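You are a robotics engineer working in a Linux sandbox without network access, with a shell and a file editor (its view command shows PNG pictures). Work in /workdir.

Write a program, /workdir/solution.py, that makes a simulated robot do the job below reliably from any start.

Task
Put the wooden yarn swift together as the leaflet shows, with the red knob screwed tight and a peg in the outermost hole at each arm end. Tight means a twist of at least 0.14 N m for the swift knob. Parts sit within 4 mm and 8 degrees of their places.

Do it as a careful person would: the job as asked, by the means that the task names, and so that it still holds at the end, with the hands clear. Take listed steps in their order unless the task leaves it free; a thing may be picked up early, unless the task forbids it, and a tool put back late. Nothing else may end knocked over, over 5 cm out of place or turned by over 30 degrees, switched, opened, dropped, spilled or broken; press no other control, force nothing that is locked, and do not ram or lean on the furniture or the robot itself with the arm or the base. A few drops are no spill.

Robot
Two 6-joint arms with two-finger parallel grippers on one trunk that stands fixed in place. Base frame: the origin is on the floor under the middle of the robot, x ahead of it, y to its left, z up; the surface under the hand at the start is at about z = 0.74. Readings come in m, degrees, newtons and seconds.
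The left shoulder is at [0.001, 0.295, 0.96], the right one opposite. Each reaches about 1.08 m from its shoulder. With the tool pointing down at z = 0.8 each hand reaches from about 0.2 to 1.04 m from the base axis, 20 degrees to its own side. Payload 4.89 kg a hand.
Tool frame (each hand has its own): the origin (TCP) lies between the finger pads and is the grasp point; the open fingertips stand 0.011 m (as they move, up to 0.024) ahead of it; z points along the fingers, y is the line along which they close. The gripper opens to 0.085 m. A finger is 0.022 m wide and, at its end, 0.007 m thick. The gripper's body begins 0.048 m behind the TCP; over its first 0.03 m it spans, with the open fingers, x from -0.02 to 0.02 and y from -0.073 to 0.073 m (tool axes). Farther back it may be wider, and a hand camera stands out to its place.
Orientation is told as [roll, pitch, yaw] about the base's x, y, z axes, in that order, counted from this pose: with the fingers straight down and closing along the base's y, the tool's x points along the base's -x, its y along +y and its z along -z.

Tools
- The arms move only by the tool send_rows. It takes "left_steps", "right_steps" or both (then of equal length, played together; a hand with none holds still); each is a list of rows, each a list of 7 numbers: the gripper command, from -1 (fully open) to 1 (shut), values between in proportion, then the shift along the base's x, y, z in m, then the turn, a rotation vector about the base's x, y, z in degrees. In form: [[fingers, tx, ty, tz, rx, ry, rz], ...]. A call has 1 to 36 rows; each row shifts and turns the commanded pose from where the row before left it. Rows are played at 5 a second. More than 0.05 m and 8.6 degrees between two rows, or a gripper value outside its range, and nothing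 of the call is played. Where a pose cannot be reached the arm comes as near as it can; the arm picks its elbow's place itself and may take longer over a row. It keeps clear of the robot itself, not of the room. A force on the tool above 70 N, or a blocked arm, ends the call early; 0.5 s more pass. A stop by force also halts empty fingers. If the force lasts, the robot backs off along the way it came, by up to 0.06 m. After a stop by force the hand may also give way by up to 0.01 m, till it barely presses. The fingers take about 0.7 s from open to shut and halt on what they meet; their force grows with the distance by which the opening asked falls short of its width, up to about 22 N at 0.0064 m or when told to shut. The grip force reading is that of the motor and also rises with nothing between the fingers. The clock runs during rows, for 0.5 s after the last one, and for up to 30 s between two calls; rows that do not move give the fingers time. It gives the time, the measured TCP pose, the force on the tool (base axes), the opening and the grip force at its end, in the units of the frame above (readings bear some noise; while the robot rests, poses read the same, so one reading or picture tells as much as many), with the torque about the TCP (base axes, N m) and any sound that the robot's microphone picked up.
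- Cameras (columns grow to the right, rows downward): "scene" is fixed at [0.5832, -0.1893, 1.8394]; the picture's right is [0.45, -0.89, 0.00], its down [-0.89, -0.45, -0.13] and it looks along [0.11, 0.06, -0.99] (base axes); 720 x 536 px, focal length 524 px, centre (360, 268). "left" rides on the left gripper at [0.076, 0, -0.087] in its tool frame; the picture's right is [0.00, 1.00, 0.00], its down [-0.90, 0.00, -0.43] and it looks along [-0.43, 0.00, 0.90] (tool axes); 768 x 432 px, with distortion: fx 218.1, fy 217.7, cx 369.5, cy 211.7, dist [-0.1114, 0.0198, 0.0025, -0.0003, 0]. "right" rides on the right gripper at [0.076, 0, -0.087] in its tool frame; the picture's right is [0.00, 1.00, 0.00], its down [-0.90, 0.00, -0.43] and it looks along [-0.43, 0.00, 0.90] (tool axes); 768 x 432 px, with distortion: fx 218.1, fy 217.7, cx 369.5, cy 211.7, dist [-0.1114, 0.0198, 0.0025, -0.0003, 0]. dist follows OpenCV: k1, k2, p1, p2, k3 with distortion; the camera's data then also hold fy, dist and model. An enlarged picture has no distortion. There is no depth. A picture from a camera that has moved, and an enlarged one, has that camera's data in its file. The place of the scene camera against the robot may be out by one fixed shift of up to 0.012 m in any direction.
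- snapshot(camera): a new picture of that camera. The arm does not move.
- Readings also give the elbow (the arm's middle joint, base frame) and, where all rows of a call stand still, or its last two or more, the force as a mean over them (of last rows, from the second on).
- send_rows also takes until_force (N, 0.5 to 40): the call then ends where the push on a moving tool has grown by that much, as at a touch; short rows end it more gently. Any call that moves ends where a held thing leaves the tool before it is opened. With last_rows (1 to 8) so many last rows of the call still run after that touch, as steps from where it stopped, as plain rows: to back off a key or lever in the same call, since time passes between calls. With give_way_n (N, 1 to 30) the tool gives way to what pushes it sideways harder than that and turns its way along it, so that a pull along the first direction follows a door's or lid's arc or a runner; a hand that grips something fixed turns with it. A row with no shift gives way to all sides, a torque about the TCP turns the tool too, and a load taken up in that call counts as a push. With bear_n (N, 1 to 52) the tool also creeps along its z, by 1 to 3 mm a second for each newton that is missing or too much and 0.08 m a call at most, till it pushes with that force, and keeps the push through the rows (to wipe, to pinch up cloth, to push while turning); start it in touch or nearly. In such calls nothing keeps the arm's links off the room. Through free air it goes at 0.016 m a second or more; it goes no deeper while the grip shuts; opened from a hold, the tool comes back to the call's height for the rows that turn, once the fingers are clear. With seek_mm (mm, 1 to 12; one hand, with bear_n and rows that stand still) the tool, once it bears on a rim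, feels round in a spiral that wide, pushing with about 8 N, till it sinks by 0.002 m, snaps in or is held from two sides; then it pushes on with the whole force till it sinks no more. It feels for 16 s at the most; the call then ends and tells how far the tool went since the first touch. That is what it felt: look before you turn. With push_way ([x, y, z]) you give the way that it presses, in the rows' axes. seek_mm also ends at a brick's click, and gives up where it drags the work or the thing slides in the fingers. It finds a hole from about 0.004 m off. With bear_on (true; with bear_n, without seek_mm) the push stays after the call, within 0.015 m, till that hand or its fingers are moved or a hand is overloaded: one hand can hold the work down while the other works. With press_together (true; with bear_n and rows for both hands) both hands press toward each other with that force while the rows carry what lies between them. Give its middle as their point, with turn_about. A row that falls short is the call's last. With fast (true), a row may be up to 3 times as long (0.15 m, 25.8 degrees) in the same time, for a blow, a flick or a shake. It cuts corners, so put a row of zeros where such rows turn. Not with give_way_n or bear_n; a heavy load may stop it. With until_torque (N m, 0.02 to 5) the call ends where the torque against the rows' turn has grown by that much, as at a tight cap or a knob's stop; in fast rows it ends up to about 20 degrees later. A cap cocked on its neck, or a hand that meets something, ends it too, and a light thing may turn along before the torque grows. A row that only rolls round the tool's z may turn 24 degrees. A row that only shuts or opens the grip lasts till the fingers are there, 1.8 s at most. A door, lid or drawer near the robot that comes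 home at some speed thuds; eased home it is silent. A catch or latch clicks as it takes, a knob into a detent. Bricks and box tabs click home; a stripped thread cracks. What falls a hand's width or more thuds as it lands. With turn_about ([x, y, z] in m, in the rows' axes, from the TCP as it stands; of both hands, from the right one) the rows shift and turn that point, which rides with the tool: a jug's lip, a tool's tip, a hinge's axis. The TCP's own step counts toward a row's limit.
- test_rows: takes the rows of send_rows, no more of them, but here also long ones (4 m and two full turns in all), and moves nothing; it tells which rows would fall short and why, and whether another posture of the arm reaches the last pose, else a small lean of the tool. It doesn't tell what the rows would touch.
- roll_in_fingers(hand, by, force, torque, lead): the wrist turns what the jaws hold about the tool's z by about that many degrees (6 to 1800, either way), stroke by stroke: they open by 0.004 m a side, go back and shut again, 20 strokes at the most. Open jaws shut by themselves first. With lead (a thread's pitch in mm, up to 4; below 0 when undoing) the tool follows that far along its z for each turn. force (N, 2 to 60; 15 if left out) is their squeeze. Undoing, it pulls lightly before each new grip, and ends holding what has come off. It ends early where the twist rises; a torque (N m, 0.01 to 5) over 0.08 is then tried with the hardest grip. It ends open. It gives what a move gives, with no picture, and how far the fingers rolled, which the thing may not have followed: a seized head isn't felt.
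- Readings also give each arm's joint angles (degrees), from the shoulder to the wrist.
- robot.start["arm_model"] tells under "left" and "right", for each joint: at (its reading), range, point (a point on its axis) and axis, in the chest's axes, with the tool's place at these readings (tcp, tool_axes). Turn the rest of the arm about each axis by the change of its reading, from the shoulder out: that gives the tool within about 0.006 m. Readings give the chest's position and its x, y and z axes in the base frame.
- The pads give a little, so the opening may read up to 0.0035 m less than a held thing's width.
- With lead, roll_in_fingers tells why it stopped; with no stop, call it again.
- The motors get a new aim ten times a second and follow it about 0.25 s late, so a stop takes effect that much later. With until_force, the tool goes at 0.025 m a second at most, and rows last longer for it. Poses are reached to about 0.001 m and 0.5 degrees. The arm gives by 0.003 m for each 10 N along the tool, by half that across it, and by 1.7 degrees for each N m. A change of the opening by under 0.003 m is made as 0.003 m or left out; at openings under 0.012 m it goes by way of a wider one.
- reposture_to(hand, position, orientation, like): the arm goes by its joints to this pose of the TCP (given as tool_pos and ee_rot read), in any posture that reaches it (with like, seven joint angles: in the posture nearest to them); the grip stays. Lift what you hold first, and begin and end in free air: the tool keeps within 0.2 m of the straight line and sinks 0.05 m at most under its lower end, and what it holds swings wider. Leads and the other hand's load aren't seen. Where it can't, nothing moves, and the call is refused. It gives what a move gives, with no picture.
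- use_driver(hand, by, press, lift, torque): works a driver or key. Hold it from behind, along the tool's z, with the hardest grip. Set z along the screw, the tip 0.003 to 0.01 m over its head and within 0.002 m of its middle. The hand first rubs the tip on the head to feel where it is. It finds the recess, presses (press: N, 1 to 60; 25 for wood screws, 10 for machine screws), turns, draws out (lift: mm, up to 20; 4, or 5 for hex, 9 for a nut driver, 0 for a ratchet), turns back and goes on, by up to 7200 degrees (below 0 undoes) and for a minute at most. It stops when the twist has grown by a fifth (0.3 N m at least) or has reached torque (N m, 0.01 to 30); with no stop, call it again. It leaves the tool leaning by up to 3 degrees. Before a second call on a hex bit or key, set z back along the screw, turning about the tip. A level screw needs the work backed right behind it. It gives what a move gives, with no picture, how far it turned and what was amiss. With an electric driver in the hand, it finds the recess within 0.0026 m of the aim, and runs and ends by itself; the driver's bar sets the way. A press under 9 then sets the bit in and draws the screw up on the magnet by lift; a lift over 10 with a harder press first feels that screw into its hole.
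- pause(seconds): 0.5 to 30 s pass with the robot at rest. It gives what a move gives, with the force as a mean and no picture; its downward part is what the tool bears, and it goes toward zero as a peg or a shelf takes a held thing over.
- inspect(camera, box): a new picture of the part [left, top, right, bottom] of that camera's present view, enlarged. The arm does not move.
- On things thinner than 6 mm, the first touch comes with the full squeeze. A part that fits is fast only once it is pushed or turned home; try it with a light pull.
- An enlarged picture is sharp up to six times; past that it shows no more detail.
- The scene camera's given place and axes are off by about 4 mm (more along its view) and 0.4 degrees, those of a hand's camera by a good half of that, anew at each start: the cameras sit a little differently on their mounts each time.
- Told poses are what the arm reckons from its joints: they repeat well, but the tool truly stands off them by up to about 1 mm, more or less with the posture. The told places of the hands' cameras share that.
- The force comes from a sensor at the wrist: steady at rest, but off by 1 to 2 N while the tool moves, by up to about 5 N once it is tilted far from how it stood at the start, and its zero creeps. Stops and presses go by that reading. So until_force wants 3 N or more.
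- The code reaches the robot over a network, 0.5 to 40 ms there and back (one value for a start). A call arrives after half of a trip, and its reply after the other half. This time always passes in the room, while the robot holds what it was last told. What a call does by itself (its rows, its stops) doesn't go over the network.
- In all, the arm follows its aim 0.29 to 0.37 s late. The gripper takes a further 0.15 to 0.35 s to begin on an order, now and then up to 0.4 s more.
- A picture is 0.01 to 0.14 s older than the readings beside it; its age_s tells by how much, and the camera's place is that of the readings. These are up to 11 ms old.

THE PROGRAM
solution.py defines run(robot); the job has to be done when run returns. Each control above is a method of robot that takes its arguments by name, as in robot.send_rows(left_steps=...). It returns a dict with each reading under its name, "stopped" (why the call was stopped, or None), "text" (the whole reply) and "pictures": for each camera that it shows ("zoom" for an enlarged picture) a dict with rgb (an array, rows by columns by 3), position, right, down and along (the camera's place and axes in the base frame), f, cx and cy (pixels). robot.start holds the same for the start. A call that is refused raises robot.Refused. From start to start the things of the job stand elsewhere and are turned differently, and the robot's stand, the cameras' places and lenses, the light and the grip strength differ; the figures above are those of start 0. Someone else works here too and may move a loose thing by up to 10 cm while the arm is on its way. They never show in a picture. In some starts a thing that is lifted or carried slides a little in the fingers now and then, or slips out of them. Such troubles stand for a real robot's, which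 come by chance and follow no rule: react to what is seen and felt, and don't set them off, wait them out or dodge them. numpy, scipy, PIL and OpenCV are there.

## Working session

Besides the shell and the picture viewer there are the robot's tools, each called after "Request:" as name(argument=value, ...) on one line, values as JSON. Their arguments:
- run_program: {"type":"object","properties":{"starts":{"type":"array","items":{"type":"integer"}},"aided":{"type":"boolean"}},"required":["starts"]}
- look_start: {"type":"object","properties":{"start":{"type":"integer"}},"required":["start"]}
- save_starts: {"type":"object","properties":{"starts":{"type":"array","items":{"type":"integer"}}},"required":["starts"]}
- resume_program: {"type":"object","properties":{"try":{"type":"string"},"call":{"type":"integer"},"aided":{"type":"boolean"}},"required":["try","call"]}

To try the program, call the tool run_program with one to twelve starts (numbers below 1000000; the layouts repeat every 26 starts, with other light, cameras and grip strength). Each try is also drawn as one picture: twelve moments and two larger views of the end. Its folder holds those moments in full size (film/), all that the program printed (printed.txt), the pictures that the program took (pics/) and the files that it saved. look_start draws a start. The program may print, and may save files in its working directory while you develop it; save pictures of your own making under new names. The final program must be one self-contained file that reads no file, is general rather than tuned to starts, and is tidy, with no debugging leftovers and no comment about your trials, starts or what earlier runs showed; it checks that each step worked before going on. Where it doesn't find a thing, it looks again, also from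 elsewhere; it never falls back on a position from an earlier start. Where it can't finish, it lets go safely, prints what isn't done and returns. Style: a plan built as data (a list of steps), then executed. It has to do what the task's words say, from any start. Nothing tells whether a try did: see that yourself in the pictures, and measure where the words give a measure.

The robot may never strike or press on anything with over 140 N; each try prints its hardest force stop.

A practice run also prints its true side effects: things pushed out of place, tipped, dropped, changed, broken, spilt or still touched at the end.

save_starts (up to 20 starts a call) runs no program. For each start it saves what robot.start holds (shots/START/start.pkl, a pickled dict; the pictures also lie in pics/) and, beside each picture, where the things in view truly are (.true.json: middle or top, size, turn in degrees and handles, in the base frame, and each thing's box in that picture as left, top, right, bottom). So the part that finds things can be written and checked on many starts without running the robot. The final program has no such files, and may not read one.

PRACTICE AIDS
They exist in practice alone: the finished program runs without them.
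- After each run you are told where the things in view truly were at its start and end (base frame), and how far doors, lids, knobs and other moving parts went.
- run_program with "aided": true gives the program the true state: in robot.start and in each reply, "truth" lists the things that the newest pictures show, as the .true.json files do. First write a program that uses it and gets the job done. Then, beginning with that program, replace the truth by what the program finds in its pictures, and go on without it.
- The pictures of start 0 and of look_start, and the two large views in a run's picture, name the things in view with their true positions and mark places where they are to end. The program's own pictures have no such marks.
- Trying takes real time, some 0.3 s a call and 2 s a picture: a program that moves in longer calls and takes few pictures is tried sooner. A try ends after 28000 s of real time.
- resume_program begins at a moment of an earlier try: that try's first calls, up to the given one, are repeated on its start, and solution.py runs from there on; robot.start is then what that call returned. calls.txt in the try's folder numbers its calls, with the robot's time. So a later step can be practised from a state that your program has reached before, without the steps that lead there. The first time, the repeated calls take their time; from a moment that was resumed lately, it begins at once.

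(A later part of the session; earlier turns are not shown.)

```bash
cd /workdir && cat src/a_geometry.py src/b_shapes.py
```

```text
"""Put the wooden yarn swift together as its leaflet shows.

The hand cameras find every part by fitting its outline to the picture. A plan (a list of
steps) then builds the swift on a spot that both arms reach. Each step looks, grips, measures
how the part sits in the fingers, feels it into its seat and checks the result.

Lengths are in metres and angles in degrees. A pose is a 4 x 4 matrix in the base frame.
"""
import itertools
from collections import namedtuple

import cv2
import numpy as np
from scipy.spatial.transform import Rotation

MM = 0.001
UP = np.array([0.0, 0.0, 1.0])


class Trouble(Exception):
    """A step went wrong in a way that another try may mend."""


class Stuck(Exception):
    """The job cannot be carried further."""


# ---------------------------------------------------------------- poses

def pose_of(position=(0, 0, 0), rotation=None):
    pose = np.eye(4)
    pose[:3, 3] = position
    if rotation is not None:
        pose[:3, :3] = rotation
    return pose


def turn(vector):
    """The rotation matrix of a rotation vector."""
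    return Rotation.from_rotvec(np.asarray(vector, float), degrees=True).as_matrix()


def turn_between(start, end):
    """The rotation vector that takes one rotation matrix to another."""
    return Rotation.from_matrix(end @ start.T).as_rotvec(degrees=True)


def level(x, y, z, yaw=0.0):
    return pose_of((x, y, z), turn(UP * yaw))


def nudge(pose, step):
    """The pose after a shift and a turn (six numbers) in its own axes."""
    return pose @ pose_of(step[:3], turn(step[3:6]))


def shifted(pose, shift):
    return pose_of(shift) @ pose


def raised(pose, height):
    return shifted(pose, UP * height)


def inverse(pose):
    return np.linalg.inv(pose)


def apply(pose, points):
    return np.asarray(points, float) @ pose[:3, :3].T + pose[:3, 3]


def unit(vectors):
    return vectors / (np.linalg.norm(vectors, axis=-1, keepdims=True) + 1e-12)


def ramp(values, zero, one):
    return np.clip((values - zero) / (one - zero), 0, 1)


def bearing(vector):
    return np.degrees(np.arctan2(vector[1], vector[0]))


def along(yaw):
    return np.array([np.cos(np.radians(yaw)), np.sin(np.radians(yaw)), 0.0])


def yaw_of(pose):
    return bearing(pose[:3, 0])


def wrap(angle, period=360.0):
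    return (angle + period / 2) % period - period / 2


def slant(pose):
    """How far the z axis of a pose stands off the vertical."""
    return np.degrees(np.arccos(np.clip(pose[2, 2], -1, 1)))


def apart(a, b):
    """The level distance between two poses."""
    return np.linalg.norm(a[:2, 3] - b[:2, 3])


# ---------------------------------------------------------------- shapes

# How the colour (log brightness, log red/green, log green/blue) changes on crossing an edge
# outward. ANY takes a change of whatever kind.
ANY, RED, YELLOW, HOLE, PAPER = range(5)
CHANGE = np.array([[0, 0, 0], [0, -2, 0], [0, 0, -1.5], [0.3, 1.4, 0], [-0.8, 1.5, 2]], np.float32)

Edges = namedtuple("Edges", "points tangents outward kinds groups")


def edges_of(points, tangents, outward, kinds, group):
    count = len(points)
    return Edges(points, np.broadcast_to(tangents, (count, 3)), np.broadcast_to(outward, (count, 3)),
                 np.broadcast_to(kinds, count), np.full(count, group, "U8"))


def join(parts):
    return Edges(*(np.concatenate(column) for column in zip(*parts)))


def choose(edges, keep):
    return Edges(*(column[keep] for column in edges))


def line_edge(a, b, outward, kind, group, spacing=4 * MM):
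    a, b = np.asarray(a, float), np.asarray(b, float)
    count = max(2, int(np.linalg.norm(b - a) / spacing))
    shares = (np.arange(count) + 0.5) / count
    return edges_of(a + np.outer(shares, b - a), unit(b - a), outward, kind, group)


def ring(radius):
    """Outward and tangent directions round a level circle."""
    angles = np.linspace(0, 2 * np.pi, int(np.clip(radius / MM * 4, 24, 64)), endpoint=False)
    outward = np.stack([np.cos(angles), np.sin(angles), 0 * angles], 1)
    return outward, np.cross(UP, outward)


def crossing(starts, rays, low, high):
    """The stretch of each ray that lies between the bounds on all the given axes."""
    rays = np.where(np.abs(rays) < 1e-9, 1e-9, rays)
    first, second = (low - starts) / rays, (high - starts) / rays
    return np.minimum(first, second).max(-1), np.maximum(first, second).min(-1)


class Piece:
    """Part of a shape. It may show edges, block the sight and take up room."""

    def outline(self, eye):
        return []

    def hides(self, points, eye):
        return np.zeros(len(points), bool)

    def distance(self, points):
        return np.full(points.shape[:-1], np.inf)


class Block(Piece):
    """A box between two corners."""

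    def __init__(self, low, high):
        self.low, self.high = np.array(low) * MM, np.array(high) * MM

    def hides(self, points, eye):
        enter, leave = crossing(points, eye - points, self.low + 0.2 * MM, self.high - 0.2 * MM)
        return np.maximum(enter, 0) < np.minimum(leave, 1)

    def distance(self, points):
        return np.linalg.norm(np.maximum(0, np.maximum(self.low - points, points - self.high)), axis=-1)


class Prism(Piece):
    """A profile in the x-z plane (counter-clockwise, a group name for each side), drawn along y."""

    def __init__(self, profile, groups, width, kind):
        self.profile, self.groups = np.array(profile, float) * MM, groups
        self.half, self.kind = width * MM / 2, kind

    def outline(self, eye):
        corners = np.insert(self.profile, 1, 0, axis=1)
        runs = np.roll(corners, -1, 0) - corners
        normals = unit(np.cross(runs, [0, 1, 0])) * -1
        facing = np.einsum("ij,ij->i", normals, eye - corners) > 0
        found = []
        for i, (corner, run, group) in enumerate(zip(corners, runs, self.groups)):
            for side in (np.array([0, 1, 0]), np.array([0, -1, 0])):
                start, side_seen = corner + side * self.half, eye @ side > self.half
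                if facing[i] or side_seen:
                    kind = ANY if facing[i] and side_seen else self.kind
                    outward = side if facing[i] else normals[i]
                    found.append(line_edge(start, start + run, outward, kind, group))
            convex = runs[i] @ normals[i - 1] < 0
            both = facing[i] and facing[i - 1]
            if both or (convex and (facing[i] or facing[i - 1])):
                names = {group, self.groups[i - 1]}
                name = "end" if "notch" not in names else "lip" if corner[2] == corners[:, 2].max() else "notch"
                kind = self.kind if name == "end" and not both else ANY
                across = np.array([0, self.half, 0])
                outward = normals[i - 1] if facing[i] else normals[i]
                found.append(line_edge(corner - across, corner + across, outward, kind, name, 2.5 * MM))
        return found


class Lathe(Piece):
    """A turned body on a vertical axis; the profile lists (radius, height) from the bottom up."""

    def __init__(self, profile, kind, group="body", at=(0, 0, 0), creases=()):
        self.profile, self.at = np.array(profile, float) * MM, np.array(at, float) * MM
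        self.kind, self.group, self.creases = kind, group, creases

    def hides(self, points, eye):
        starts, rays = points - self.at, eye - points
        a = np.sum(rays[:, :2] ** 2, 1) + 1e-12
        b = np.sum(starts[:, :2] * rays[:, :2], 1)
        hidden = np.zeros(len(points), bool)
        for (r0, z0), (r1, z1) in zip(self.profile, self.profile[1:]):
            if z1 > z0:
                spread = b * b - a * (np.sum(starts[:, :2] ** 2, 1) - (min(r0, r1) - 0.2 * MM) ** 2)
                root = np.sqrt(np.maximum(spread, 0))
                enter, leave = crossing(starts[:, 2:], rays[:, 2:], z0 + 0.1 * MM, z1 - 0.1 * MM)
                enter, leave = np.maximum(enter, (-b - root) / a), np.minimum(leave, (-b + root) / a)
                hidden |= (spread > 0) & (np.maximum(enter, 0) < np.minimum(leave, 1))
        return hidden

    def distance(self, points):
        local, (radii, heights) = points - self.at, self.profile.T
        beside = np.linalg.norm(local[..., :2], axis=-1) - radii.max()
        beyond = np.maximum(heights[0] - local[..., 2], local[..., 2] - heights[-1])
        return np.hypot(np.maximum(beside, 0), np.maximum(beyond, 0))

    def outline(self, eye):
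        eye = eye - self.at
        profile = np.vstack([[0, self.profile[0, 1]], self.profile, [0, self.profile[-1, 1]]])
        runs = np.diff(profile, axis=0)
        normals = unit(np.stack([runs[:, 1], -runs[:, 0]], 1))
        found = []
        for i, (radius, height) in enumerate(self.profile):
            outward, tangents = ring(radius)
            points = outward * radius + UP * height
            faces = [outward * n[0] + UP * n[1] for n in normals[i:i + 2]]
            below, above = (np.sum(face * (eye - points), 1) > 0 for face in faces)
            rim = (below != above) & (runs[i + 1] @ normals[i] < 0)
            crease = below & above & (i in self.creases)
            edges = edges_of(points + self.at, tangents, faces[0] + faces[1],
                             np.where(rim, self.kind, ANY), self.group)
            found.append(choose(edges, rim | crease))
        for (r0, z0), (r1, z1), (nr, nz) in zip(profile, profile[1:], normals):
            cosine = (r0 - nz * (eye[2] - z0) / nr) / np.hypot(*eye[:2]) if z1 - z0 > 2 * MM else 1
            if abs(cosine) < 1:
                for sign in (1, -1):
                    side = along(bearing(eye) + sign * np.degrees(np.arccos(cosine)))
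                    found.append(line_edge(self.at + side * r0 + UP * z0, self.at + side * r1 + UP * z1,
                                           side, self.kind, self.group, 1.5 * MM))
        return found


class Hole(Piece):
    """The round mouth of a hole in a face that looks up (or down, with way = -1)."""

    def __init__(self, at, diameter, group="hole", kind=HOLE, way=1):
        self.at, self.radius = np.array(at, float) * MM, diameter * MM / 2
        self.group, self.kind, self.way = group, kind, way

    def outline(self, eye):
        outward, tangents = ring(self.radius)
        edges = edges_of(self.at + outward * self.radius, tangents, outward, self.kind, self.group)
        return [edges] if (eye - self.at)[2] * self.way > 0 else []


class Sheet(Piece):
    """A sheet of paper that leans back on a stand."""

    def __init__(self, corners):
        self.corners = np.array(corners, float) * MM

    def outline(self, eye):
        middle = self.corners.mean(0)
        return [line_edge(a, b, unit((a + b) / 2 - middle), PAPER, "body", 8 * MM)
                for a, b in zip(self.corners[:3], self.corners[1:])]

    def distance(self, points):
        top, bottom = self.corners[:2]
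        front = unit(np.cross(bottom - top, [0, 1, 0])) * -1
        gaps = [(points - bottom) @ front, -points[..., 0], np.abs(points[..., 1]) - top[1], points[..., 2] - top[2]]
        return np.maximum(np.max(gaps, 0), 0)


class Shape:
    """A rigid thing: its pieces, and the size of the upright box round it (x, y, height)."""

    def __init__(self, size, *pieces, round_=False):
        self.size, self.pieces, self.round = np.array(size, float) * MM, pieces, round_
        self.height = self.size[2]

    def hides(self, pose, points, eye):
        back = inverse(pose)
        points, eye = apply(back, points), apply(back, eye)
        return np.any([piece.hides(points, eye) for piece in self.pieces], 0)

    def outline(self, pose, eye):
        """The edges seen from the eye, in the thing's own axes."""
        near = apply(inverse(pose), eye)
        edges = join([edge for piece in self.pieces for edge in piece.outline(near)])
        return choose(edges, ~self.hides(pose, apply(pose, edges.points), eye))

    def distance(self, pose, points):
        points = apply(inverse(pose), points)
        return np.min([piece.distance(points) for piece in self.pieces], 0)

    def hull(self):
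        """Points along the edges of the box round the thing, or round its rims."""
        if self.round:
            rim = ring(self.size[0] / 2)[0][::4] * self.size[0] / 2
        else:
            xs, half = np.linspace(-0.5, 0.5, int(self.size[0] / 0.01)) * self.size[0], self.size[1] / 2
            rim = np.array([(x, y, 0) for x in xs for y in (-half, half)])
        return np.vstack([rim + UP * z for z in np.linspace(0, self.height, 2 + int(self.height / 0.025))])


class Member(Piece):
    """A whole shape as a piece of a bigger one."""

    def __init__(self, shape, pose):
        self.shape, self.pose = shape, pose

    def outline(self, eye):
        edges, rotation = self.shape.outline(self.pose, eye), self.pose[:3, :3]
        return [Edges(apply(self.pose, edges.points), edges.tangents @ rotation.T, edges.outward @ rotation.T,
                      np.where(edges.kinds == HOLE, HOLE, ANY), edges.groups)]

    def hides(self, points, eye):
        return self.shape.hides(self.pose, points, eye)


def group(base, members):
    """Several (shape, pose) pairs as one shape that has its origin at the base pose."""
    return Shape((0, 0, 0), *(Member(shape, inverse(base) @ pose) for shape, pose in members))


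def bar(length, width, height, notch, notch_up, *extras):
    """A bar along x with a half-lap notch in its middle."""
    end, gap, half = length / 2, notch / 2, height / 2
    if notch_up:
        profile = [(-end, 0), (end, 0), (end, height), (gap, height), (gap, half), (-gap, half),
                   (-gap, height), (-end, height)]
        groups = ["side", "end", "side", "notch", "notch", "notch", "side", "end"]
    else:
        profile = [(-end, 0), (-gap, 0), (-gap, half), (gap, half), (gap, 0), (end, 0),
                   (end, height), (-end, height)]
        groups = ["side", "notch", "notch", "notch", "side", "end", "side", "end"]
    web = (0, half) if notch_up else (half, height)
    return Shape((length, width, height), Prism(profile, groups, width, RED),
                 Block((-end, -width / 2, 0), (-gap, width / 2, height)),
                 Block((gap, -width / 2, 0), (end, width / 2, height)),
                 Block((-gap - 1, -width / 2, web[0]), (gap + 1, width / 2, web[1])), *extras)


def sockets():
    return [Hole((side * x, 0, 18), 10.7, "sockets") for side in (1, -1) for x in (110, 150, 190)]


# The kit, in millimetres. Each thing has its origin in the middle of its underside.
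PIN = Shape((8, 8, 83), Lathe([(4, 12), (4, 81), (3, 83)], ANY, "pin", creases=(2,)), round_=True)
PIN_FOOT = bar(300, 34.8, 24, 36.8, True, *PIN.pieces)
CROSS_FOOT = bar(300, 34.8, 24, 36.8, False, Hole((0, 0, 24), 9.2))
LOWER_ARM = bar(419.4, 29.6, 18, 30.9, True, Hole((0, 0, 9), 9.2), *sockets())
UPPER_ARM = bar(419.4, 29.6, 18, 30.9, False, Hole((0, 0, 18), 9.2), *sockets())
SPACER = Shape((41.6, 41.6, 22), Lathe([(20.5, 0), (20.8, 0.3), (20.8, 21.7), (20.5, 22)], RED, creases=(3,)),
               Hole((0, 0, 22), 9), round_=True)
WASHER = Shape((31.4, 31.4, 3), Lathe([(15.5, 0), (15.7, 0.2), (15.7, 2.8), (15.5, 3)], YELLOW),
               Hole((0, 0, 3), 9, kind=ANY), round_=True)
KNOB = Shape((34, 34, 26), Lathe([(10.6, 0), (10.6, 7), (17, 7), (17, 21), (13, 26)], RED, creases=(4,)),
             round_=True)
PEG = Shape((16, 16, 102), Lathe([(3.9, 0), (4.8, 2.3), (4.8, 16), (8, 16), (8, 86), (6.7, 90), (8.3, 96),
                                  (5.8, 102)], ANY), round_=True)
RACK = Shape((104, 200, 22),
             Prism([(-52, 0), (52, 0), (52, 22), (12, 22), (12, 4), (-52, 4)],
                   ["side", "end", "side", "notch", "side", "end"], 200, YELLOW),
             Block((-52, -100, 0), (52, 100, 4)), Block((12, -100, 0), (52, 100, 22)),
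             *(Block((-50.5, y - 7, 0), (-8.5, y + 7, 14)) for y in (40, -40)))
RACK_PEGS = [level(32 * MM, y * MM, 6 * MM) for y in (75, 25, -25, -75)]
RACK_WASHERS = [level(-29.5 * MM, y * MM, 14 * MM) for y in (40, -40)]
LEAFLET = Shape((148, 420, 265), Sheet([(148, 210, 265), (0, 210, 8), (0, -210, 8), (148, -210, 265)]))

# How the bars are turned against the pin foot, in the order in which they go on.
YAWS = {PIN_FOOT: 0, CROSS_FOOT: 90, LOWER_ARM: 45, UPPER_ARM: 135}


def reach_of_fingers(opening):
    """How far the fingertips stand ahead of the TCP."""
    return np.interp(opening / MM, [15, 30, 45, 60, 85], [23.6, 22.7, 20.9, 18.0, 10.0]) * MM


def gripper_shape(opening):
    """The gripper as it blocks its own camera's sight, in the tool's axes."""
    inner, tip = opening / MM / 2 - 0.5, reach_of_fingers(opening) / MM + 1
    blocks = [Block((-40, -40, -140), (40, 40, -70)), Block((-21, -40, -75), (21, 40, -46))]
    for side in (1, -1):
        for half, outer, front in ((12.5, inner + 14, tip), (18, 80, tip - 36)):
            near, far = sorted((side * inner, side * outer))
            blocks.append(Block((-half, near, -90), (half, far, front)))
    return Shape((0, 0, 0), *blocks)




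def gripper_hull(opening):
    """Balls (x, y, z and radius in the tool's axes) that cover fingers, body, camera and wrist."""
    inner, tip = opening / MM / 2, reach_of_fingers(opening) / MM
    balls = [(x, side * (inner + share * thick), tip - back, 0)
             for back, half, thick in ((0, 11, 7), (10, 11, 8), (22, 11, 10), (34, 13, 14), (46, 19, 25), (58, 19, 35))
             for x in np.linspace(-half, half, 5) for share in (0, 0.5, 1) for side in (1, -1)]
    balls += [(x, y, z, 8) for x in (-12, 0, 12) for y in np.linspace(-65, 65, 11) for z in (-56, -70)]
    balls += [(0, 0, -115, 45), (0, 0, -150, 45), (0, 0, -190, 48), (0, 0, -242, 65), (80, 0, -98, 33)]
    return np.array(balls) * MM
```

```bash
cd /workdir && cat src/c_vision.py
```

```text
# ---------------------------------------------------------------- pictures

class View:
    """One picture, with the camera's true pose and the things that may block its sight."""

    def __init__(self, picture, mount=np.eye(4), blockers=()):
        axes = np.stack([picture["right"], picture["down"], picture["along"]], 1)
        self.told = pose_of(picture["position"], Rotation.from_matrix(axes).as_matrix())
        self.pose, self.blockers = self.told @ mount, list(blockers)
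        self.focal = np.array([picture["f"], picture.get("fy", picture["f"])])
        self.centre = np.array([picture["cx"], picture["cy"]])
        self.distortion = picture.get("dist")
        self.rgb = np.asarray(picture["rgb"], np.float32)
        self.size = np.array(self.rgb.shape[1::-1])
        self.smoothed = {}

    @property
    def eye(self):
        return self.pose[:3, 3]

    def project(self, points, camera=None):
        seen = apply(inverse(self.pose if camera is None else camera), points)
        depth = np.maximum(seen[..., 2], 1e-3)
        x, y = seen[..., 0] / depth, seen[..., 1] / depth
        if self.distortion is not None:
            k1, k2, p1, p2, k3 = self.distortion
            r2 = x * x + y * y
            gain = 1 + r2 * (k1 + r2 * (k2 + r2 * k3))
            x, y = (x * gain + 2 * p1 * x * y + p2 * (r2 + 2 * x * x),
                    y * gain + p1 * (r2 + 2 * y * y) + 2 * p2 * x * y)
        return np.stack([x, y], -1) * self.focal + self.centre

    def pixel_size(self, point):
        return max(apply(inverse(self.pose), point)[2], 0.03) / self.focal[0]

    def shows(self, points, others=()):
        pixels = self.project(points)
        shown = np.all((pixels > 3) & (pixels < self.size - 4), -1)
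        for shape, pose in [*self.blockers, *others]:
            shown &= ~shape.hides(pose, points, self.eye)
        return shown

    def sample(self, pixels, blur):
        """The colours at the pixels, smoothed over about so many pixels."""
        blur = round(2 * max(blur, 0.5)) / 2
        if blur not in self.smoothed:
            self.smoothed[blur] = cv2.GaussianBlur(self.rgb, (0, 0), blur)
        flat = pixels.reshape(-1, 2).astype(np.float32)
        padded = np.pad(flat, ((0, 1024 - len(flat) % 1024), (0, 0))).reshape(-1, 1024, 2)
        colours = cv2.remap(self.smoothed[blur], padded, None, cv2.INTER_LINEAR, borderMode=cv2.BORDER_REPLICATE)
        return colours.reshape(-1, 3)[:len(flat)].reshape(*pixels.shape[:-1], 3)

    def edges(self, shape, pose, others=()):
        """The edges of a thing that this picture shows, with their pixels and outward normals."""
        edges = shape.outline(pose, self.eye)
        edges = choose(edges, self.shows(apply(pose, edges.points), others))
        behind = apply(pose, edges.points + edges.outward * MM)
        behind += unit(behind - self.eye) * 0.25
        for other, place in others:
            backed = other.hides(place, behind, self.eye) & (edges.kinds != HOLE)
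            edges = edges._replace(kinds=np.where(backed, ANY, edges.kinds))
        pixels = self.project(apply(pose, edges.points))
        ahead, outside = (self.project(apply(pose, edges.points + way * 0.1 * MM)) - pixels
                          for way in (edges.tangents, edges.outward))
        normals = unit(ahead[:, ::-1] * [1, -1])
        return edges, pixels, normals * np.where(np.sum(normals * outside, 1) < 0, -1, 1)[:, None]


def hues(rgb):
    """Log brightness, log red/green and log green/blue; light and shade hardly change the last two."""
    logs = np.log(rgb + 8)
    return np.stack([logs.mean(-1), logs[..., 0] - logs[..., 1], logs[..., 1] - logs[..., 2]], -1)


def contrast(inner, outer, kinds):
    """How well the colours on the two sides of edges suit their kinds, from 0 to 1."""
    step = hues(outer) - hues(inner)
    strength = np.where(kinds == ANY, np.linalg.norm(step * [1, 2, 2], axis=-1) * 0.8,
                        np.maximum(np.sum(step * CHANGE[kinds], -1), 0))
    return strength / (strength + 0.3)


def group_weights(edges):
    """Weights that keep long edges from outvoting small features."""
    _, index, counts = np.unique(edges.groups, return_inverse=True, return_counts=True)
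    weights = counts[index] ** -0.5
    return weights / weights.sum()


def search(views, shape, pose, reach, turn_reach=0.0, others=()):
    """The best match among poses shifted in the thing's own x and y and turned about its z."""
    sights = []
    for view in views:
        edges, _, normals = view.edges(shape, pose, others)
        if len(normals) >= 12:
            pick = np.linspace(0, len(normals) - 1, min(len(normals), 240)).astype(int)
            sights.append((view, choose(edges, pick), normals[pick], view.pixel_size(pose[:3, 3])))
    if not sights:
        return pose
    reach = np.broadcast_to(reach, 2)
    step = max(min(pixel for *_, pixel in sights), np.sqrt(reach.prod()) / 12)
    radius = max(np.linalg.norm(edges.points[:, :2], axis=1).max() for _, edges, *_ in sights)
    turns = np.linspace(-turn_reach, turn_reach, 2 * int(np.ceil(np.radians(turn_reach) * radius / step / 1.5)) + 1)
    xs, ys = (np.linspace(-r, r, 2 * int(np.ceil(r / step)) + 1) for r in reach)
    shifts = np.array([(x, y, 0) for x in xs for y in ys])
    scores = np.zeros((len(turns), len(shifts)))
    for (view, edges, normals, pixel), (row, yaw) in itertools.product(sights, enumerate(turns)):
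        width = max(1.2, step / pixel)
        pixels = view.project(apply(pose, edges.points @ turn(UP * yaw).T + shifts[:, None]))
        scores[row] += contrast(view.sample(pixels - width * normals, 0.6 * width),
                                view.sample(pixels + width * normals, 0.6 * width), edges.kinds) @ group_weights(edges)
    row, column = np.unravel_index(scores.argmax(), scores.shape)
    return pose @ level(*shifts[column], turns[row])


Matches = namedtuple("Matches", "edges normals pixels offsets strengths")


def match(view, shape, pose, window, others=(), sharp=False):
    """For each edge point, the picture's edge within so many pixels along its normal."""
    edges, pixels, normals = view.edges(shape, pose, others)
    offsets = np.linspace(-window, window, 21)
    width = max(1.2, window / 4)
    tangents = normals[:, None, ::-1] * [1, -1]
    line = pixels[:, None] + offsets[:, None] * normals[:, None]
    inner, outer = (np.mean([view.sample(line + side * width * normals[:, None] + t * tangents, 0.6 * width)
                             for t in (-1.5, 0, 1.5)], 0) for side in (-1, 1))
    kinds = edges.kinds[:, None]
    suited = contrast(inner, outer, kinds * 0 + ANY if sharp else kinds)
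    response = suited / (1 - suited)
    if sharp:
        step = outer - inner
        response = np.where(kinds == HOLE, step @ (1.07, -0.93, 0.07), np.linalg.norm(step, axis=-1))
    best = np.argmax(response * np.exp(-0.3 * (offsets / window) ** 2), 1)
    rows, inside = np.arange(len(best)), np.clip(best, 1, len(offsets) - 2)
    before, peak, after = (response[rows, inside + k] for k in (-1, 0, 1))
    vertex = np.clip(0.5 * (before - after) / np.minimum(before - 2 * peak + after, -1e-6), -1, 1)
    found = offsets[inside] + vertex * (offsets[1] - offsets[0])
    return Matches(edges, normals, pixels + found[:, None] * normals, found, suited[rows, best] * (best == inside))


def misfit(view, matches, pose, camera=None):
    """The distances in pixels between a thing's edges and their matches."""
    return np.sum((view.project(apply(pose, matches.edges.points), camera) - matches.pixels) * matches.normals, 1)


def solve(gaps, values, all_matches, window):
    """Robust Gauss-Newton: shrink gaps(values), with a unit prior that draws the values to zero."""
    trust = np.concatenate([40 * m.strengths ** 2 * group_weights(m.edges) for m in all_matches])
    for softness in np.geomspace(window, window / 3, 5):
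        now = gaps(values)
        slopes = np.stack([(gaps(values + step) - now) / 1e-3 for step in np.eye(len(values)) * 1e-3], 1)
        weighted = slopes.T * trust / (1 + (now / softness) ** 2) ** 2
        values = values - np.linalg.solve(weighted @ slopes + np.eye(len(values)), weighted @ now + values)
    return values


def windows(view, pose, play):
    """Ever narrower search windows in pixels, from the play of a first guess down."""
    widest = max(4.0, play / view.pixel_size(pose[:3, 3]))
    return list(zip(np.geomspace(widest, 3.0, 4), [False] * 4)) + [(3.0, True), (2.5, True)]


Fit = namedtuple("Fit", "pose score marks")


def marks_of(views, shape, pose, others=()):
    """The share of edge points that the pictures confirm, in all and for each group of edges."""
    hits, groups = [], []
    for view in views:
        slack = max(1.2, 0.35 * MM / view.pixel_size(pose[:3, 3]))
        both = [match(view, shape, pose, 2.5 * slack, others, sharp) for sharp in (False, True)]
        hits.append(np.max([(np.abs(m.offsets) < slack) * ramp(m.strengths, 0.1, 0.28) for m in both], 0))
        groups.append(both[0].edges.groups)
    hits, groups = np.concatenate(hits), np.concatenate(groups)
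    marks = {str(name): hits[groups == name].mean() for name in set(groups) if np.sum(groups == name) >= 8}
    return Fit(pose, float(np.mean(list(marks.values()))) if marks else 0.0, marks)


def refine(views, shape, guess, spread, play=2 * MM, others=(), prior=None):
    """Fit a pose to the pictures. It may leave the prior by about the spread (shifts in mm, turns)."""
    prior = guess if prior is None else prior
    scale = np.array(spread, float) * [MM, MM, MM, 1, 1, 1]
    free = scale > 0
    offset = inverse(prior) @ guess
    start = np.concatenate([offset[:3, 3], turn_between(np.eye(3), offset[:3, :3])])
    values = start[free] / scale[free]

    def placed(numbers):
        step = np.zeros(6)
        step[free] = numbers * scale[free]
        return nudge(prior, step)

    for stage in zip(*(windows(view, guess, play) for view in views)):
        found = [(view, match(view, shape, placed(values), window, others, sharp))
                 for view, (window, sharp) in zip(views, stage)]
        found = [(view, matches) for view, matches in found if len(matches.pixels) >= 8]
        if not found:
            return Fit(guess, 0.0, {})
        values = solve(lambda v: np.concatenate([misfit(view, matches, placed(v)) for view, matches in found]),
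                       values, [matches for _, matches in found], max(window for window, _ in stage))
    return marks_of(views, shape, placed(values), others)


def locate(views, shape, guess, reach, turn_reach=0.0, height=0.5, others=()):
    """Find a thing that stands level near a guess; its height may be off by so many millimetres."""
    rough = search(views, shape, guess, reach, turn_reach, others)
    return refine(views, shape, rough, (6, 6, height, 0, 0, turn_reach), max(2 * MM, np.max(reach) / 6), others)


def calibrate(views, shape, guess, others):
    """The error of a camera's mount, and the pose of a level bar that its pictures show."""
    scale = np.array([3 * MM] * 3 + [0.3] * 3 + [10 * MM, 10 * MM, 3 * MM, 2.0])

    def poses(numbers):
        step = numbers * scale
        return nudge(np.eye(4), step[:6]), guess @ level(*step[6:])

    def gaps(numbers):
        mount, pose = poses(numbers)
        return np.concatenate([misfit(view, matches, pose, view.told @ mount) for view, matches in zip(views, found)])

    alone = [locate([view], shape, guess, 10 * MM, 2, 3, others).pose for view in views]
    found = [match(view, shape, pose, 3.0, others, True) for view, pose in zip(views, alone)]
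    values = np.zeros(10)
    for window in (60, 20, 6):
        values = solve(gaps, values, found, window)
    for window in (4.0, 3.0, 2.5):
        mount, pose = poses(values)
        for view in views:
            view.pose = view.told @ mount
        found = [match(view, shape, pose, window, others, True) for view in views]
        values = solve(gaps, values, found, window)
    return poses(values)[0], [marks_of([view], shape, pose, others) for view in views]
```

```bash
cd /workdir && cat src/d_map.py src/e_hand.py src/f_bench.py
```

```text
# ---------------------------------------------------------------- the table from above

class TableMap:
    """The table as wide pictures show it, redrawn from above, in colours relative to its top."""

    CELL = 2.5 * MM
    CORNER, CELLS = np.array([0.42, -0.92]), (360, 600)

    def __init__(self, views, height):
        self.views, self.height = views, height
        self.grid = np.moveaxis(np.indices(self.CELLS), 0, -1) * self.CELL + self.CORNER
        self.light, self.red, self.yellow = np.moveaxis(self.colours(height + 15 * MM), -1, 0)
        self.top = self.find_top()

    def colours(self, height):
        """The hues at a height; each cell takes them from the nearest camera that sees it."""
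        points = np.dstack([self.grid, np.full(self.CELLS, height)]).reshape(-1, 3)
        merged, nearest = np.full((len(points), 3), [-3.0, 0, 0]), np.full(len(points), np.inf)
        for view in self.views:
            distance = np.where(view.shows(points), np.linalg.norm(points - view.eye, axis=1), np.inf)
            colours = hues(view.sample(view.project(points), 0.8))
            near = colours[distance < 1.25 * distance.min()]
            white = np.median(near[near[:, 0] > np.median(near[:, 0]) - 0.2], 0)
            merged[distance < nearest] = (colours - white)[distance < nearest]
            nearest = np.minimum(nearest, distance)
        return merged.reshape(*self.CELLS, 3).astype(np.float32)

    def find_top(self):
        """The table's front, right and left edge, as the x of the first and the y of the others."""
        light, red, yellow = np.moveaxis(self.colours(self.height), -1, 0)
        plain = (light > -0.6) & (np.abs(red) < 0.17) & (np.abs(yellow) < 0.22)
        front = np.argmax(plain.mean(1) > 0.5 * plain.mean(1).max())
        across = np.flatnonzero(plain[front:front + 100].mean(0) > 0.5)
        return self.grid[front, 0, 0], self.grid[0, across[0], 1], self.grid[0, across[-1], 1]

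    def inside(self, points):
        """How far points lie inside the table's edges."""
        front, right, left = self.top
        return np.min([points[..., 0] - front, points[..., 1] - right, left - points[..., 1]], 0)

    def mask(self, shape):
        """How much each cell looks like the stuff that a thing is made of."""
        light, red, yellow = self.light, self.red, self.yellow
        if shape is KNOB:
            return ramp(red, 0.6, 0.9) * ramp(red - yellow, 0.4, 0.7)
        if shape is SPACER:
            return ramp(light, -0.6, -1.0) * ramp(red, 0.05, 0.18) * ramp(red, 0.7, 0.5) * ramp(yellow, 0.45, 0.3)
        if shape is WASHER:
            return ramp(yellow, 0.55, 0.85) * ramp(yellow - red, 0.2, 0.45)
        if shape is PEG:
            return ramp(light, -0.55, -0.3) * ramp(yellow, 0.12, 0.25) * ramp(red, 0.5, 0.35)
        if shape is RACK:
            return ramp(yellow, 0.25, 0.4) * ramp(yellow - red, -0.05, 0.1)
        return ramp(red, 0.3, 0.45) * ramp(red, 1.1, 0.9) * ramp(yellow - red, 0.1, 0.0) * ramp(light, -2.0, -1.7)

    def patches(self, shape, count, size=None, taken=()):
        """Level poses where a patch of a thing's colour and size stands out, the best first."""
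        mask, cells = self.mask(shape), np.dstack([self.grid, np.full(self.CELLS, self.height + 10 * MM)])
        mask = mask * (self.inside(self.grid) > -5 * MM)
        for other, pose in taken:
            mask = mask * (other.distance(pose, cells) > 4 * MM)
        length, width = (int(side / self.CELL) // 2 * 2 + 1 for side in (shape.size[:2] if size is None else size))
        rim = 5 if min(length, width) > 20 else 4
        inside, ends, sides = np.zeros((3, length + 2 * rim + 4, width + 2 * rim + 8), np.float32)
        inside[rim + 3:-rim - 3, rim + 5:-rim - 5] = 1
        ends[:rim, rim + 4:-rim - 4] = ends[-rim:, rim + 4:-rim - 4] = 1
        sides[rim:-rim, :rim] = sides[rim:-rim, -rim:] = 1
        template = inside / inside.sum() - 0.3 * ends / ends.sum() - 0.6 * sides / sides.sum()
        span = int(np.hypot(*template.shape)) // 2 * 2 + 1
        best, yaws = np.full(self.CELLS, -1.0), np.zeros(self.CELLS)
        for yaw in [0] if length == width else range(0, 180, 3):
            spin = cv2.getRotationMatrix2D(tuple((np.array(template.shape[::-1]) - 1) / 2), yaw, 1)
            spin[:, 2] += (span - np.array(template.shape[::-1])) / 2
            score = cv2.filter2D(mask.astype(np.float32), -1, cv2.warpAffine(template, spin, (span, span)))
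            yaws[score > best], best = yaw, np.maximum(best, score)
        found = []
        while len(found) < count and best.max() > 0.3:
            cell = np.unravel_index(best.argmax(), best.shape)
            pose = level(*self.grid[cell], self.height, yaws[cell])
            found.append(pose)
            local = np.abs((self.grid - pose[:2, 3]) @ pose[:2, :2])
            best[np.all(local < np.array([length * 0.6, width * 0.9]) * self.CELL, -1)] = -1
        return found

    def views_of(self, pose):
        """The pictures taken from near enough a place to show it well."""
        distances = np.array([np.linalg.norm(view.eye - pose[:3, 3]) for view in self.views])
        return [view for view, distance in zip(self.views, distances) if distance < 1.12 * distances.min()]

    def find_leaflet(self, scene):
        """The leaflet stands somewhere at the back and faces the robot."""
        fits = []
        for x, y in itertools.product((1.04, 0.96, 1.12, 1.2), (-0.16, -0.32, 0.0)):
            rough = search([scene, *self.views], LEAFLET, level(x, y, self.height), (0.04, 0.08), 12)
            near, far = (locate(views, LEAFLET, rough, 20 * MM, 2, height=3) for views in (self.views, [scene]))
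            fits.append(Fit(near.pose if apart(near.pose, far.pose) < 0.03 else far.pose,
                            (near.score + far.score) / 2, {}))
            if fits[-1].score > 0.75:
                break
        return max(fits, key=lambda fit: fit.score)


# ---------------------------------------------------------------- the hands

DOWN = np.diag([-1.0, 1.0, -1.0])
WIDEST = 85 * MM


def tool_pose(position, yaw=0.0, lean=0.0):
    """The tool pointing down and leaning toward the yaw; its camera is on the side away from the yaw."""
    return pose_of(position, turn(UP * yaw) @ turn((0, -lean, 0)) @ DOWN)


class Hand:
    """One arm with its gripper and camera. It keeps track of the pose it was told and of what it holds."""

    def __init__(self, robot, name):
        self.robot, self.name = robot, name
        model = robot.start["arm_model"][name]
        points, axes = np.array(model["point"]), np.array(model["axis"])
        self.base = points[0] + robot.start["chest position"]
        self.sideways = (points[5] - points[0]) @ axes[1]
        self.span = np.linalg.norm(points[3] - points[1]) + np.linalg.norm(points[4] - points[3])
        self.wrist = abs((points[6] - points[5]) @ axes[5])
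        self.length = abs((model["tcp"] - points[5]) @ axes[6])
        self.read(robot.start)
        self.aim, self.opening = self.pose, WIDEST
        self.lens = View(robot.start["pictures"][name])
        self.camera, self.mount = inverse(self.pose) @ self.lens.told, np.eye(4)
        self.held, self.hold = None, None

    def read(self, reply):
        angles = reply[f"{self.name}_ee_rot"]
        self.pose = pose_of(reply[f"{self.name}_tool_pos"],
                            Rotation.from_euler("xyz", angles, degrees=True).as_matrix() @ DOWN)
        self.width = reply[f"{self.name}_width"]
        self.force = np.array(reply[f"{self.name}_force"])

    def posture(self, pose):
        """For a tool pose: the share of its span that the arm needs, its heading and the tool's spin from that."""
        centre = pose[:3, 3] - self.length * pose[:3, 2] - self.base
        heading = bearing(centre) - np.degrees(np.arcsin(np.clip(self.sideways / np.hypot(*centre[:2]), -1, 1)))
        across = along(heading + 90)
        joint = centre - self.sideways * across - self.wrist * unit(np.cross(pose[:3, 2], across))
        upright = pose[:3, :3] @ DOWN
        spin = np.degrees(np.arctan2(upright[1, 0] - upright[0, 1], upright[0, 0] + upright[1, 1]))
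        return np.linalg.norm(joint) / self.span, heading, wrap(spin - heading)

    def strain(self, pose):
        """How awkward a pose is for the arm; infinite where it is out of reach."""
        stretch, _, spin = self.posture(pose)
        if not 0.4 < stretch < 0.988 or abs(spin) > 163:
            return np.inf
        return 3 * ramp(stretch, 0.94, 0.988) ** 2 + (spin / 163) ** 2

    def drawn_in(self, pose):
        """The pose, brought toward the arm's base as far as is needed to reach it."""
        while self.posture(pose)[0] > 0.992:
            pose = shifted(pose, along(self.posture(pose)[1]) * -3 * MM)
        return pose

    def between(self, start, end, pace, turn_pace=8):
        """Poses on the way from one pose to another; the wrist never turns through its dead angle."""
        ends = []
        for pose in (start, end):
            _, heading, spin = self.posture(pose)
            lean = turn_between(turn(UP * (heading + spin)) @ DOWN, pose[:3, :3])
            ends.append(np.concatenate([pose[:3, 3], lean, [heading + spin]]))
        change = ends[1] - ends[0]
        count = max(np.linalg.norm(change[:3]) / pace, (np.linalg.norm(change[3:6]) + abs(change[6])) / turn_pace, 1)
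        return [pose_of(v[:3], turn(v[3:6]) @ turn(UP * v[6]) @ DOWN)
                for v in np.linspace(*ends, int(np.ceil(count)) + 1)[1:]]

    def play(self, poses, **options):
        """Send the rows that lead through the poses. Returns why the arm stopped early, if it did."""
        fingers = 1 - 2 * self.opening / WIDEST
        for first in range(0, len(poses), 36):
            path = [self.aim, *poses[first:first + 36]]
            rows = [[float(value) for value in (fingers, *(b - a)[:3, 3], *turn_between(a[:3, :3], b[:3, :3]))]
                    for a, b in zip(path, path[1:])]
            reply = self.robot.send_rows(**{f"{self.name}_steps": rows}, **options)
            self.read(reply)
            astray = np.linalg.norm((self.pose - path[-1])[:3, 3]) > 3 * MM
            self.aim = self.pose if reply["stopped"] or astray else path[-1]
            self.check_hold()
            if reply["stopped"]:
                return reply["stopped"]
        return None

    def check_hold(self):
        if self.held and self.width < self.held.shape.size[1] - 7 * MM:
            lost, self.held = self.held, None
            lost.pose = self.pose @ self.hold
            raise Trouble(f"the {lost.name} slipped out of the fingers")

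    def move(self, *targets, pace=40 * MM):
        """Go through free air and come to rest."""
        stops = [self.aim, *targets]
        path = [pose for a, b in zip(stops, stops[1:]) for pose in self.between(a, b, pace)]
        stopped = self.play(path + path[-1:] * 2)
        if stopped or np.linalg.norm((self.pose - targets[-1])[:3, 3]) > 5 * MM:
            raise Trouble(f"the {self.name} hand did not get where it was sent ({stopped})")

    def feel(self, target, pace, force=4.0):
        """Go slowly toward a pose and stop at a touch. Returns whether there was one."""
        return self.play(self.between(self.aim, target, pace), until_force=force) is not None

    def settle(self, target):
        """Go to a pose near by and make up for what the joints fall short by."""
        self.play(self.between(self.aim, target, 1.5 * MM) + [target])
        for _ in range(2):
            if apart(self.pose, target) > 0.3 * MM:
                self.aim = pose_of(self.pose[:3, 3], target[:3, :3])
                self.play([target] * 2)

    def set_opening(self, opening):
        self.opening = min(opening, WIDEST)
        self.play([self.aim])

    def view(self, picture):
        view = View(picture, self.mount)
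        view.tool = view.told @ inverse(self.camera)
        view.blockers.append((gripper_shape(self.width), view.tool))
        return view

    def overview(self):
        return self.view(self.robot.snapshot(camera=self.name)["pictures"][self.name])

    def close_up(self, points):
        """An enlarged picture of the region round some points."""
        pixels = self.lens.project(points, self.pose @ self.camera @ self.mount)
        low, high = np.clip(pixels.min(0), 0, self.lens.size), np.clip(pixels.max(0), 0, self.lens.size)
        half = np.minimum(np.maximum((high - low) / 2 + 6, (64, 36)), self.lens.size / 2)
        middle = np.clip((low + high) / 2, half, self.lens.size - half)
        box = [int(round(value)) for value in (*(middle - half), *(middle + half))]
        return self.view(self.robot.inspect(camera=self.name, box=box)["pictures"]["zoom"])


# ---------------------------------------------------------------- what is where

class Thing:
    def __init__(self, name, shape):
        self.name, self.shape = name, shape
        self.pose, self.seated, self.racked = None, False, False


def twins(shape, pose):
    """The poses in which a thing looks the same as in this one."""
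    return [pose @ level(0, 0, 0, yaw) for yaw in range(0, 360, 15 if shape.round else 180)]


def middle_of(shape, pose, margin=0.0):
    """Points round the part of a thing that a close-up has to show."""
    half = np.minimum(shape.size[:2] / 2, 0.11 if shape is RACK else 0.03) + margin
    return apply(pose, list(itertools.product((-half[0], half[0]), (-half[1], half[1]), (0, shape.height))))


class Bench:
    """The table, the things on it and the room between them."""

    def __init__(self):
        kit = [("rack", RACK), ("lower arm", LOWER_ARM), ("upper arm", UPPER_ARM), ("cross foot", CROSS_FOOT),
               ("pin foot", PIN_FOOT), ("knob", KNOB), ("spacer", SPACER), ("leaflet", LEAFLET)]
        self.things = [Thing(*entry) for entry in kit + [("washer", WASHER)] * 2 + [("peg", PEG)] * 4]
        self.height, self.map = 0.74, None

    def one(self, shape):
        return next(thing for thing in self.things if thing.shape is shape)

    def besides(self, *left_out):
        """Shape and pose of each thing whose place is known, except these."""
        return [(thing.shape, thing.pose) for thing in self.things if thing.pose is not None and thing not in left_out]

    def near(self, pose, *left_out):
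        """The things that may show beside or in front of something at a pose."""
        return [(shape, place) for shape, place in self.besides(*left_out) if shape.distance(place, pose[:3, 3]) < 0.13]

    def shift(self, things, old, new):
        """Things that move as one went from an old pose to a new one."""
        for thing in things:
            thing.pose = new @ inverse(old) @ thing.pose

    def swift(self):
        return [thing for thing in self.things if thing.seated]

    def gap(self, balls, *left_out):
        """The least distance between some balls and the things."""
        middle = balls[:, :3].mean(0)
        extent = np.linalg.norm(balls[:, :3] - middle, axis=1).max() + 0.1
        return min([0.05] + [np.min(shape.distance(pose, balls[:, :3]) - balls[:, 3])
                             for shape, pose in self.besides(*left_out) if shape.distance(pose, middle) < extent])

    def room(self, tool, opening, *left_out):
        """How near the gripper comes to anything. Its fingertips may go right down to the table."""
        balls = gripper_hull(opening)
        balls[:, :3] = apply(tool, balls[:, :3])
        above = balls[:, 2] - balls[:, 3] - self.height
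        return min(self.gap(balls, *left_out), above[balls[:, 3] > 0].min() - 5 * MM) if above.min() > 0 else 0.0

    def room_for(self, thing, pose):
        """How near a carried thing comes to anything else."""
        points = apply(pose, thing.shape.hull())
        return min(self.gap(np.pad(points, ((0, 0), (0, 1))), thing), points[:, 2].min() - self.height)


# ---------------------------------------------------------------- ways to grip

# tool: the tool's pose in the thing's axes before the fingers shut; hold: the thing's pose in the tool's axes after.
Grip = namedtuple("Grip", "tool hold width cost")

# The height at which the pads meet a thing, how far the fingertips reach below that, and the least height of the tips.
PADS = {SPACER: (14, 9, 3), KNOB: (15, 8, 3), WASHER: (1.5, 3, -4), PEG: (74, 23.5, 0)}


def pitched_grip(shape, lean, pads, offset=0.0):
    """A grip across the thing's y, with the tool leaning about the line along which the fingers close."""
    height, depth, lowest = np.array(pads) * MM
    slope = np.radians(abs(lean))
    depth = min(depth, (height - lowest - 11 * MM * np.sin(slope)) / np.cos(slope))
    tool = nudge(tool_pose((offset, 0, height), 0, lean), (0, 0, depth - reach_of_fingers(shape.size[1]), 0, 0, 0))
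    return Grip(tool, inverse(tool), shape.size[1], abs(lean) / 12)


def rolled_grip(grip, shape, lean):
    """A grip on a bar with the tool leaning sideways; the bar tips to suit the pads as they shut."""
    edge = pose_of((0, -np.sign(lean) * shape.size[1] / 2, 0))
    slope = np.radians(abs(lean))
    overhang = shape.size[1] * (np.cos(slope) - 1) + shape.height * np.sin(slope)
    higher = raised(grip.tool, max(0.0, 14 * MM * np.tan(slope) - 3.5 * MM))
    tool = edge @ pose_of(rotation=turn((lean, 0, 0))) @ inverse(edge) @ higher
    return Grip(nudge(tool, (0, np.sign(lean) * overhang / 2, 0, 0, 0, 0)), inverse(higher),
                grip.width + overhang, grip.cost + 2 + abs(lean) / 8)


def grips_of(shape, loose=False):
    """The grips with which a thing can be put on the swift or, if loose, merely be moved."""
    if shape.round:
        steepest = {WASHER: 10, KNOB: 45 if loose else 0}.get(shape, 45)
        leans = [lean for lean in (0, 10, -10, 18, -18, 26, -26, 35, -35, 45, -45) if abs(lean) <= steepest]
        return [pitched_grip(shape, lean, PADS[shape]) for lean in leans]
    pads = (shape.height / MM / 2 + 2, shape.height / MM / 2 - 2, 3)
    ways = [(35, 0), (35, 12), (35, -12)] + [(-38, 0), (-38, 15), (-38, 28), (38, -28)] * loose
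    grips = [pitched_grip(shape, lean, pads, offset * MM) for offset, lean in ways]
    upright = [grip for grip, (_, lean) in zip(grips, ways) if lean == 0 and loose]
    return grips + [rolled_grip(grip, shape, lean) for grip in upright for lean in (12, -12, 20, -20, 28, -28)]


Stance = namedtuple("Stance", "cost pose opening")


def best_stance(bench, hand, thing, poses, tool, width, lift):
    """Of several poses for a thing, the one where the hand has most reach and room, and the opening to use."""
    strains = [hand.strain(pose @ tool) + hand.strain(raised(pose @ tool, lift)) for pose in poses]
    best = Stance(np.inf, None, None)
    for index in np.argsort(strains):
        if strains[index] >= best.cost:
            break
        low = poses[index] @ tool
        for margin in np.array([7, 4.5, 2.5]) * MM:
            opening = width + 2 * margin
            room = min(bench.room(raised(low, height), gap, thing)
                       for height, gap in ((0, width), (0, opening), (0.02, opening), (0.045, opening)))
            cost = strains[index] + 6 * ramp(min(room, margin), 7 * MM, 0) ** 2 + ramp(room, 15 * MM, 0)
            if room > 1.5 * MM and cost < best.cost:
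                best = Stance(cost, poses[index], opening)
            if room > margin:
                break
    return best


# ---------------------------------------------------------------- where to build

def footprint_gap(thing, points):
    """The distance, seen from above, from points to a thing."""
    local = (points[..., :2] - thing.pose[:2, 3]) @ thing.pose[:2, :2]
    if thing.shape.round:
        return np.linalg.norm(points[..., :2] - apply(thing.pose, UP * thing.shape.height / 2)[:2], axis=-1) \
            - thing.shape.size[0] / 2
    if thing.shape is LEAFLET:
        local = local - (LEAFLET.size[0] / 2, 0)
    return np.linalg.norm(np.maximum(np.abs(local) - thing.shape.size[:2] / 2, 0), axis=-1)


def spine(shape, places, yaw=0.0):
    """For places (x, y, yaw), points along the middle line of a thing that lies there."""
    half = (shape.size[0] - shape.size[1]) / 2 + 6 * MM * (not shape.round)
    angles = np.radians(places[:, 2] + yaw)
    steps = np.linspace(-half, half, 1 + int(half / 0.012))
    return places[:, None, :2] + steps[:, None] * np.stack([np.cos(angles), np.sin(angles)], 1)[:, None]


def overreach(hand, points, reach):
    """How much farther than so far from the arm's base some points lie."""
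    return np.linalg.norm(points[..., :2] - hand.base[:2], axis=-1) - reach


def places_on(bench, step, yaws):
    front, right, left = bench.map.top
    return np.array(list(itertools.product(np.arange(front, front + 0.42, step), np.arange(right, left, step), yaws)))


def choose_site(bench, hands):
    """The best spots to build on, each with the loose things that would be in the way there."""
    foot, rack = bench.one(PIN_FOOT), bench.one(RACK)
    places = np.vstack([[*foot.pose[:2, 3], yaw_of(foot.pose)], places_on(bench, 0.01, np.arange(0, 180, 7.5))])
    far = np.max([overreach(hand, places, 0.85) for hand in hands], 0)
    moved = (np.arange(len(places)) > 0)[far < 0.035]
    places, far = places[far < 0.035], far[far < 0.035]
    bars = [(shape, spine(shape, places, yaw)) for shape, yaw in YAWS.items()]
    pegger = min(hands, key=lambda hand: overreach(hand, rack.pose[:3, 3], 0))
    farthest = np.max([overreach(pegger, points, 0.90).max(1) for _, points in bars[2:]], 0)
    inside = np.min([bench.map.inside(points).min(1) - shape.size[1] / 2 for shape, points in bars[:2]], 0)
    costs = 1.0 * moved + 2 * ramp(far, 0, 0.035) ** 2 + 3 * ramp(farthest, 0, 0.13) + 2 * ramp(inside, 0.05, 0.01) ** 2
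    costs[(farthest > 0.13) | (inside < 0.008)] = np.inf
    blocked = {}
    earlier = {CROSS_FOOT: 1, SPACER: 2, LOWER_ARM: 2, UPPER_ARM: 3, KNOB: 4, RACK: 4, LEAFLET: 4}
    for thing in (thing for thing in bench.things if thing.shape in earlier):
        gap = np.min([footprint_gap(thing, points).min(1) - shape.size[1] / 2
                      for shape, points in bars[:earlier[thing.shape]]], 0)
        least = 0.03 if thing.shape in (RACK, LEAFLET) else 0.018
        crowding = 1.5 * ramp(gap, least + 0.035, least) ** 2
        blocked[thing] = gap < least
        costs += np.where(blocked[thing], np.inf if thing.shape in (RACK, LEAFLET) else 4 - thing.shape.round, crowding)
    return [(level(*places[i, :2], bench.height, places[i, 2]), [thing for thing in blocked if blocked[thing][i]])
            for i in np.argsort(costs)[:400:10] if np.isfinite(costs[i])]


def free_spots(bench, hands, thing, site):
    """Places to put a thing down, away from the site and from other things, the handiest first."""
    shape = thing.shape
    places = places_on(bench, 0.015, [0] if shape.round else np.arange(0, 180, 10))
    places = places[np.min([overreach(hand, places, 0.86) for hand in hands], 0) < 0]
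    points = spine(shape, places)
    others = [other for other in bench.things if other.pose is not None and other is not thing and not other.racked]
    for bar_shape, yaw in list(YAWS.items())[:4 if shape in (KNOB, WASHER, PEG) else 3 if shape is UPPER_ARM else 2]:
        others.append(Thing("site", bar_shape))
        others[-1].pose = site @ level(0, 0, 0, yaw)
    gap = np.min([footprint_gap(other, points).min(1) for other in others], 0) - shape.size[1] / 2
    inside = bench.map.inside(points).min(1) - shape.size[1] / 2
    costs = 3 * ramp(gap, 0.06, 0.02) ** 2 + 2 * ramp(inside, 0.06, 0.01) ** 2 \
        + 3 * np.linalg.norm(places[:, :2] - thing.pose[:2, 3], axis=1)
    costs[(gap < 0.02) | (inside < 0.01)] = np.inf
    return [level(*places[i, :2], bench.height, places[i, 2]) for i in np.argsort(costs)[:60:6] if np.isfinite(costs[i])]
```

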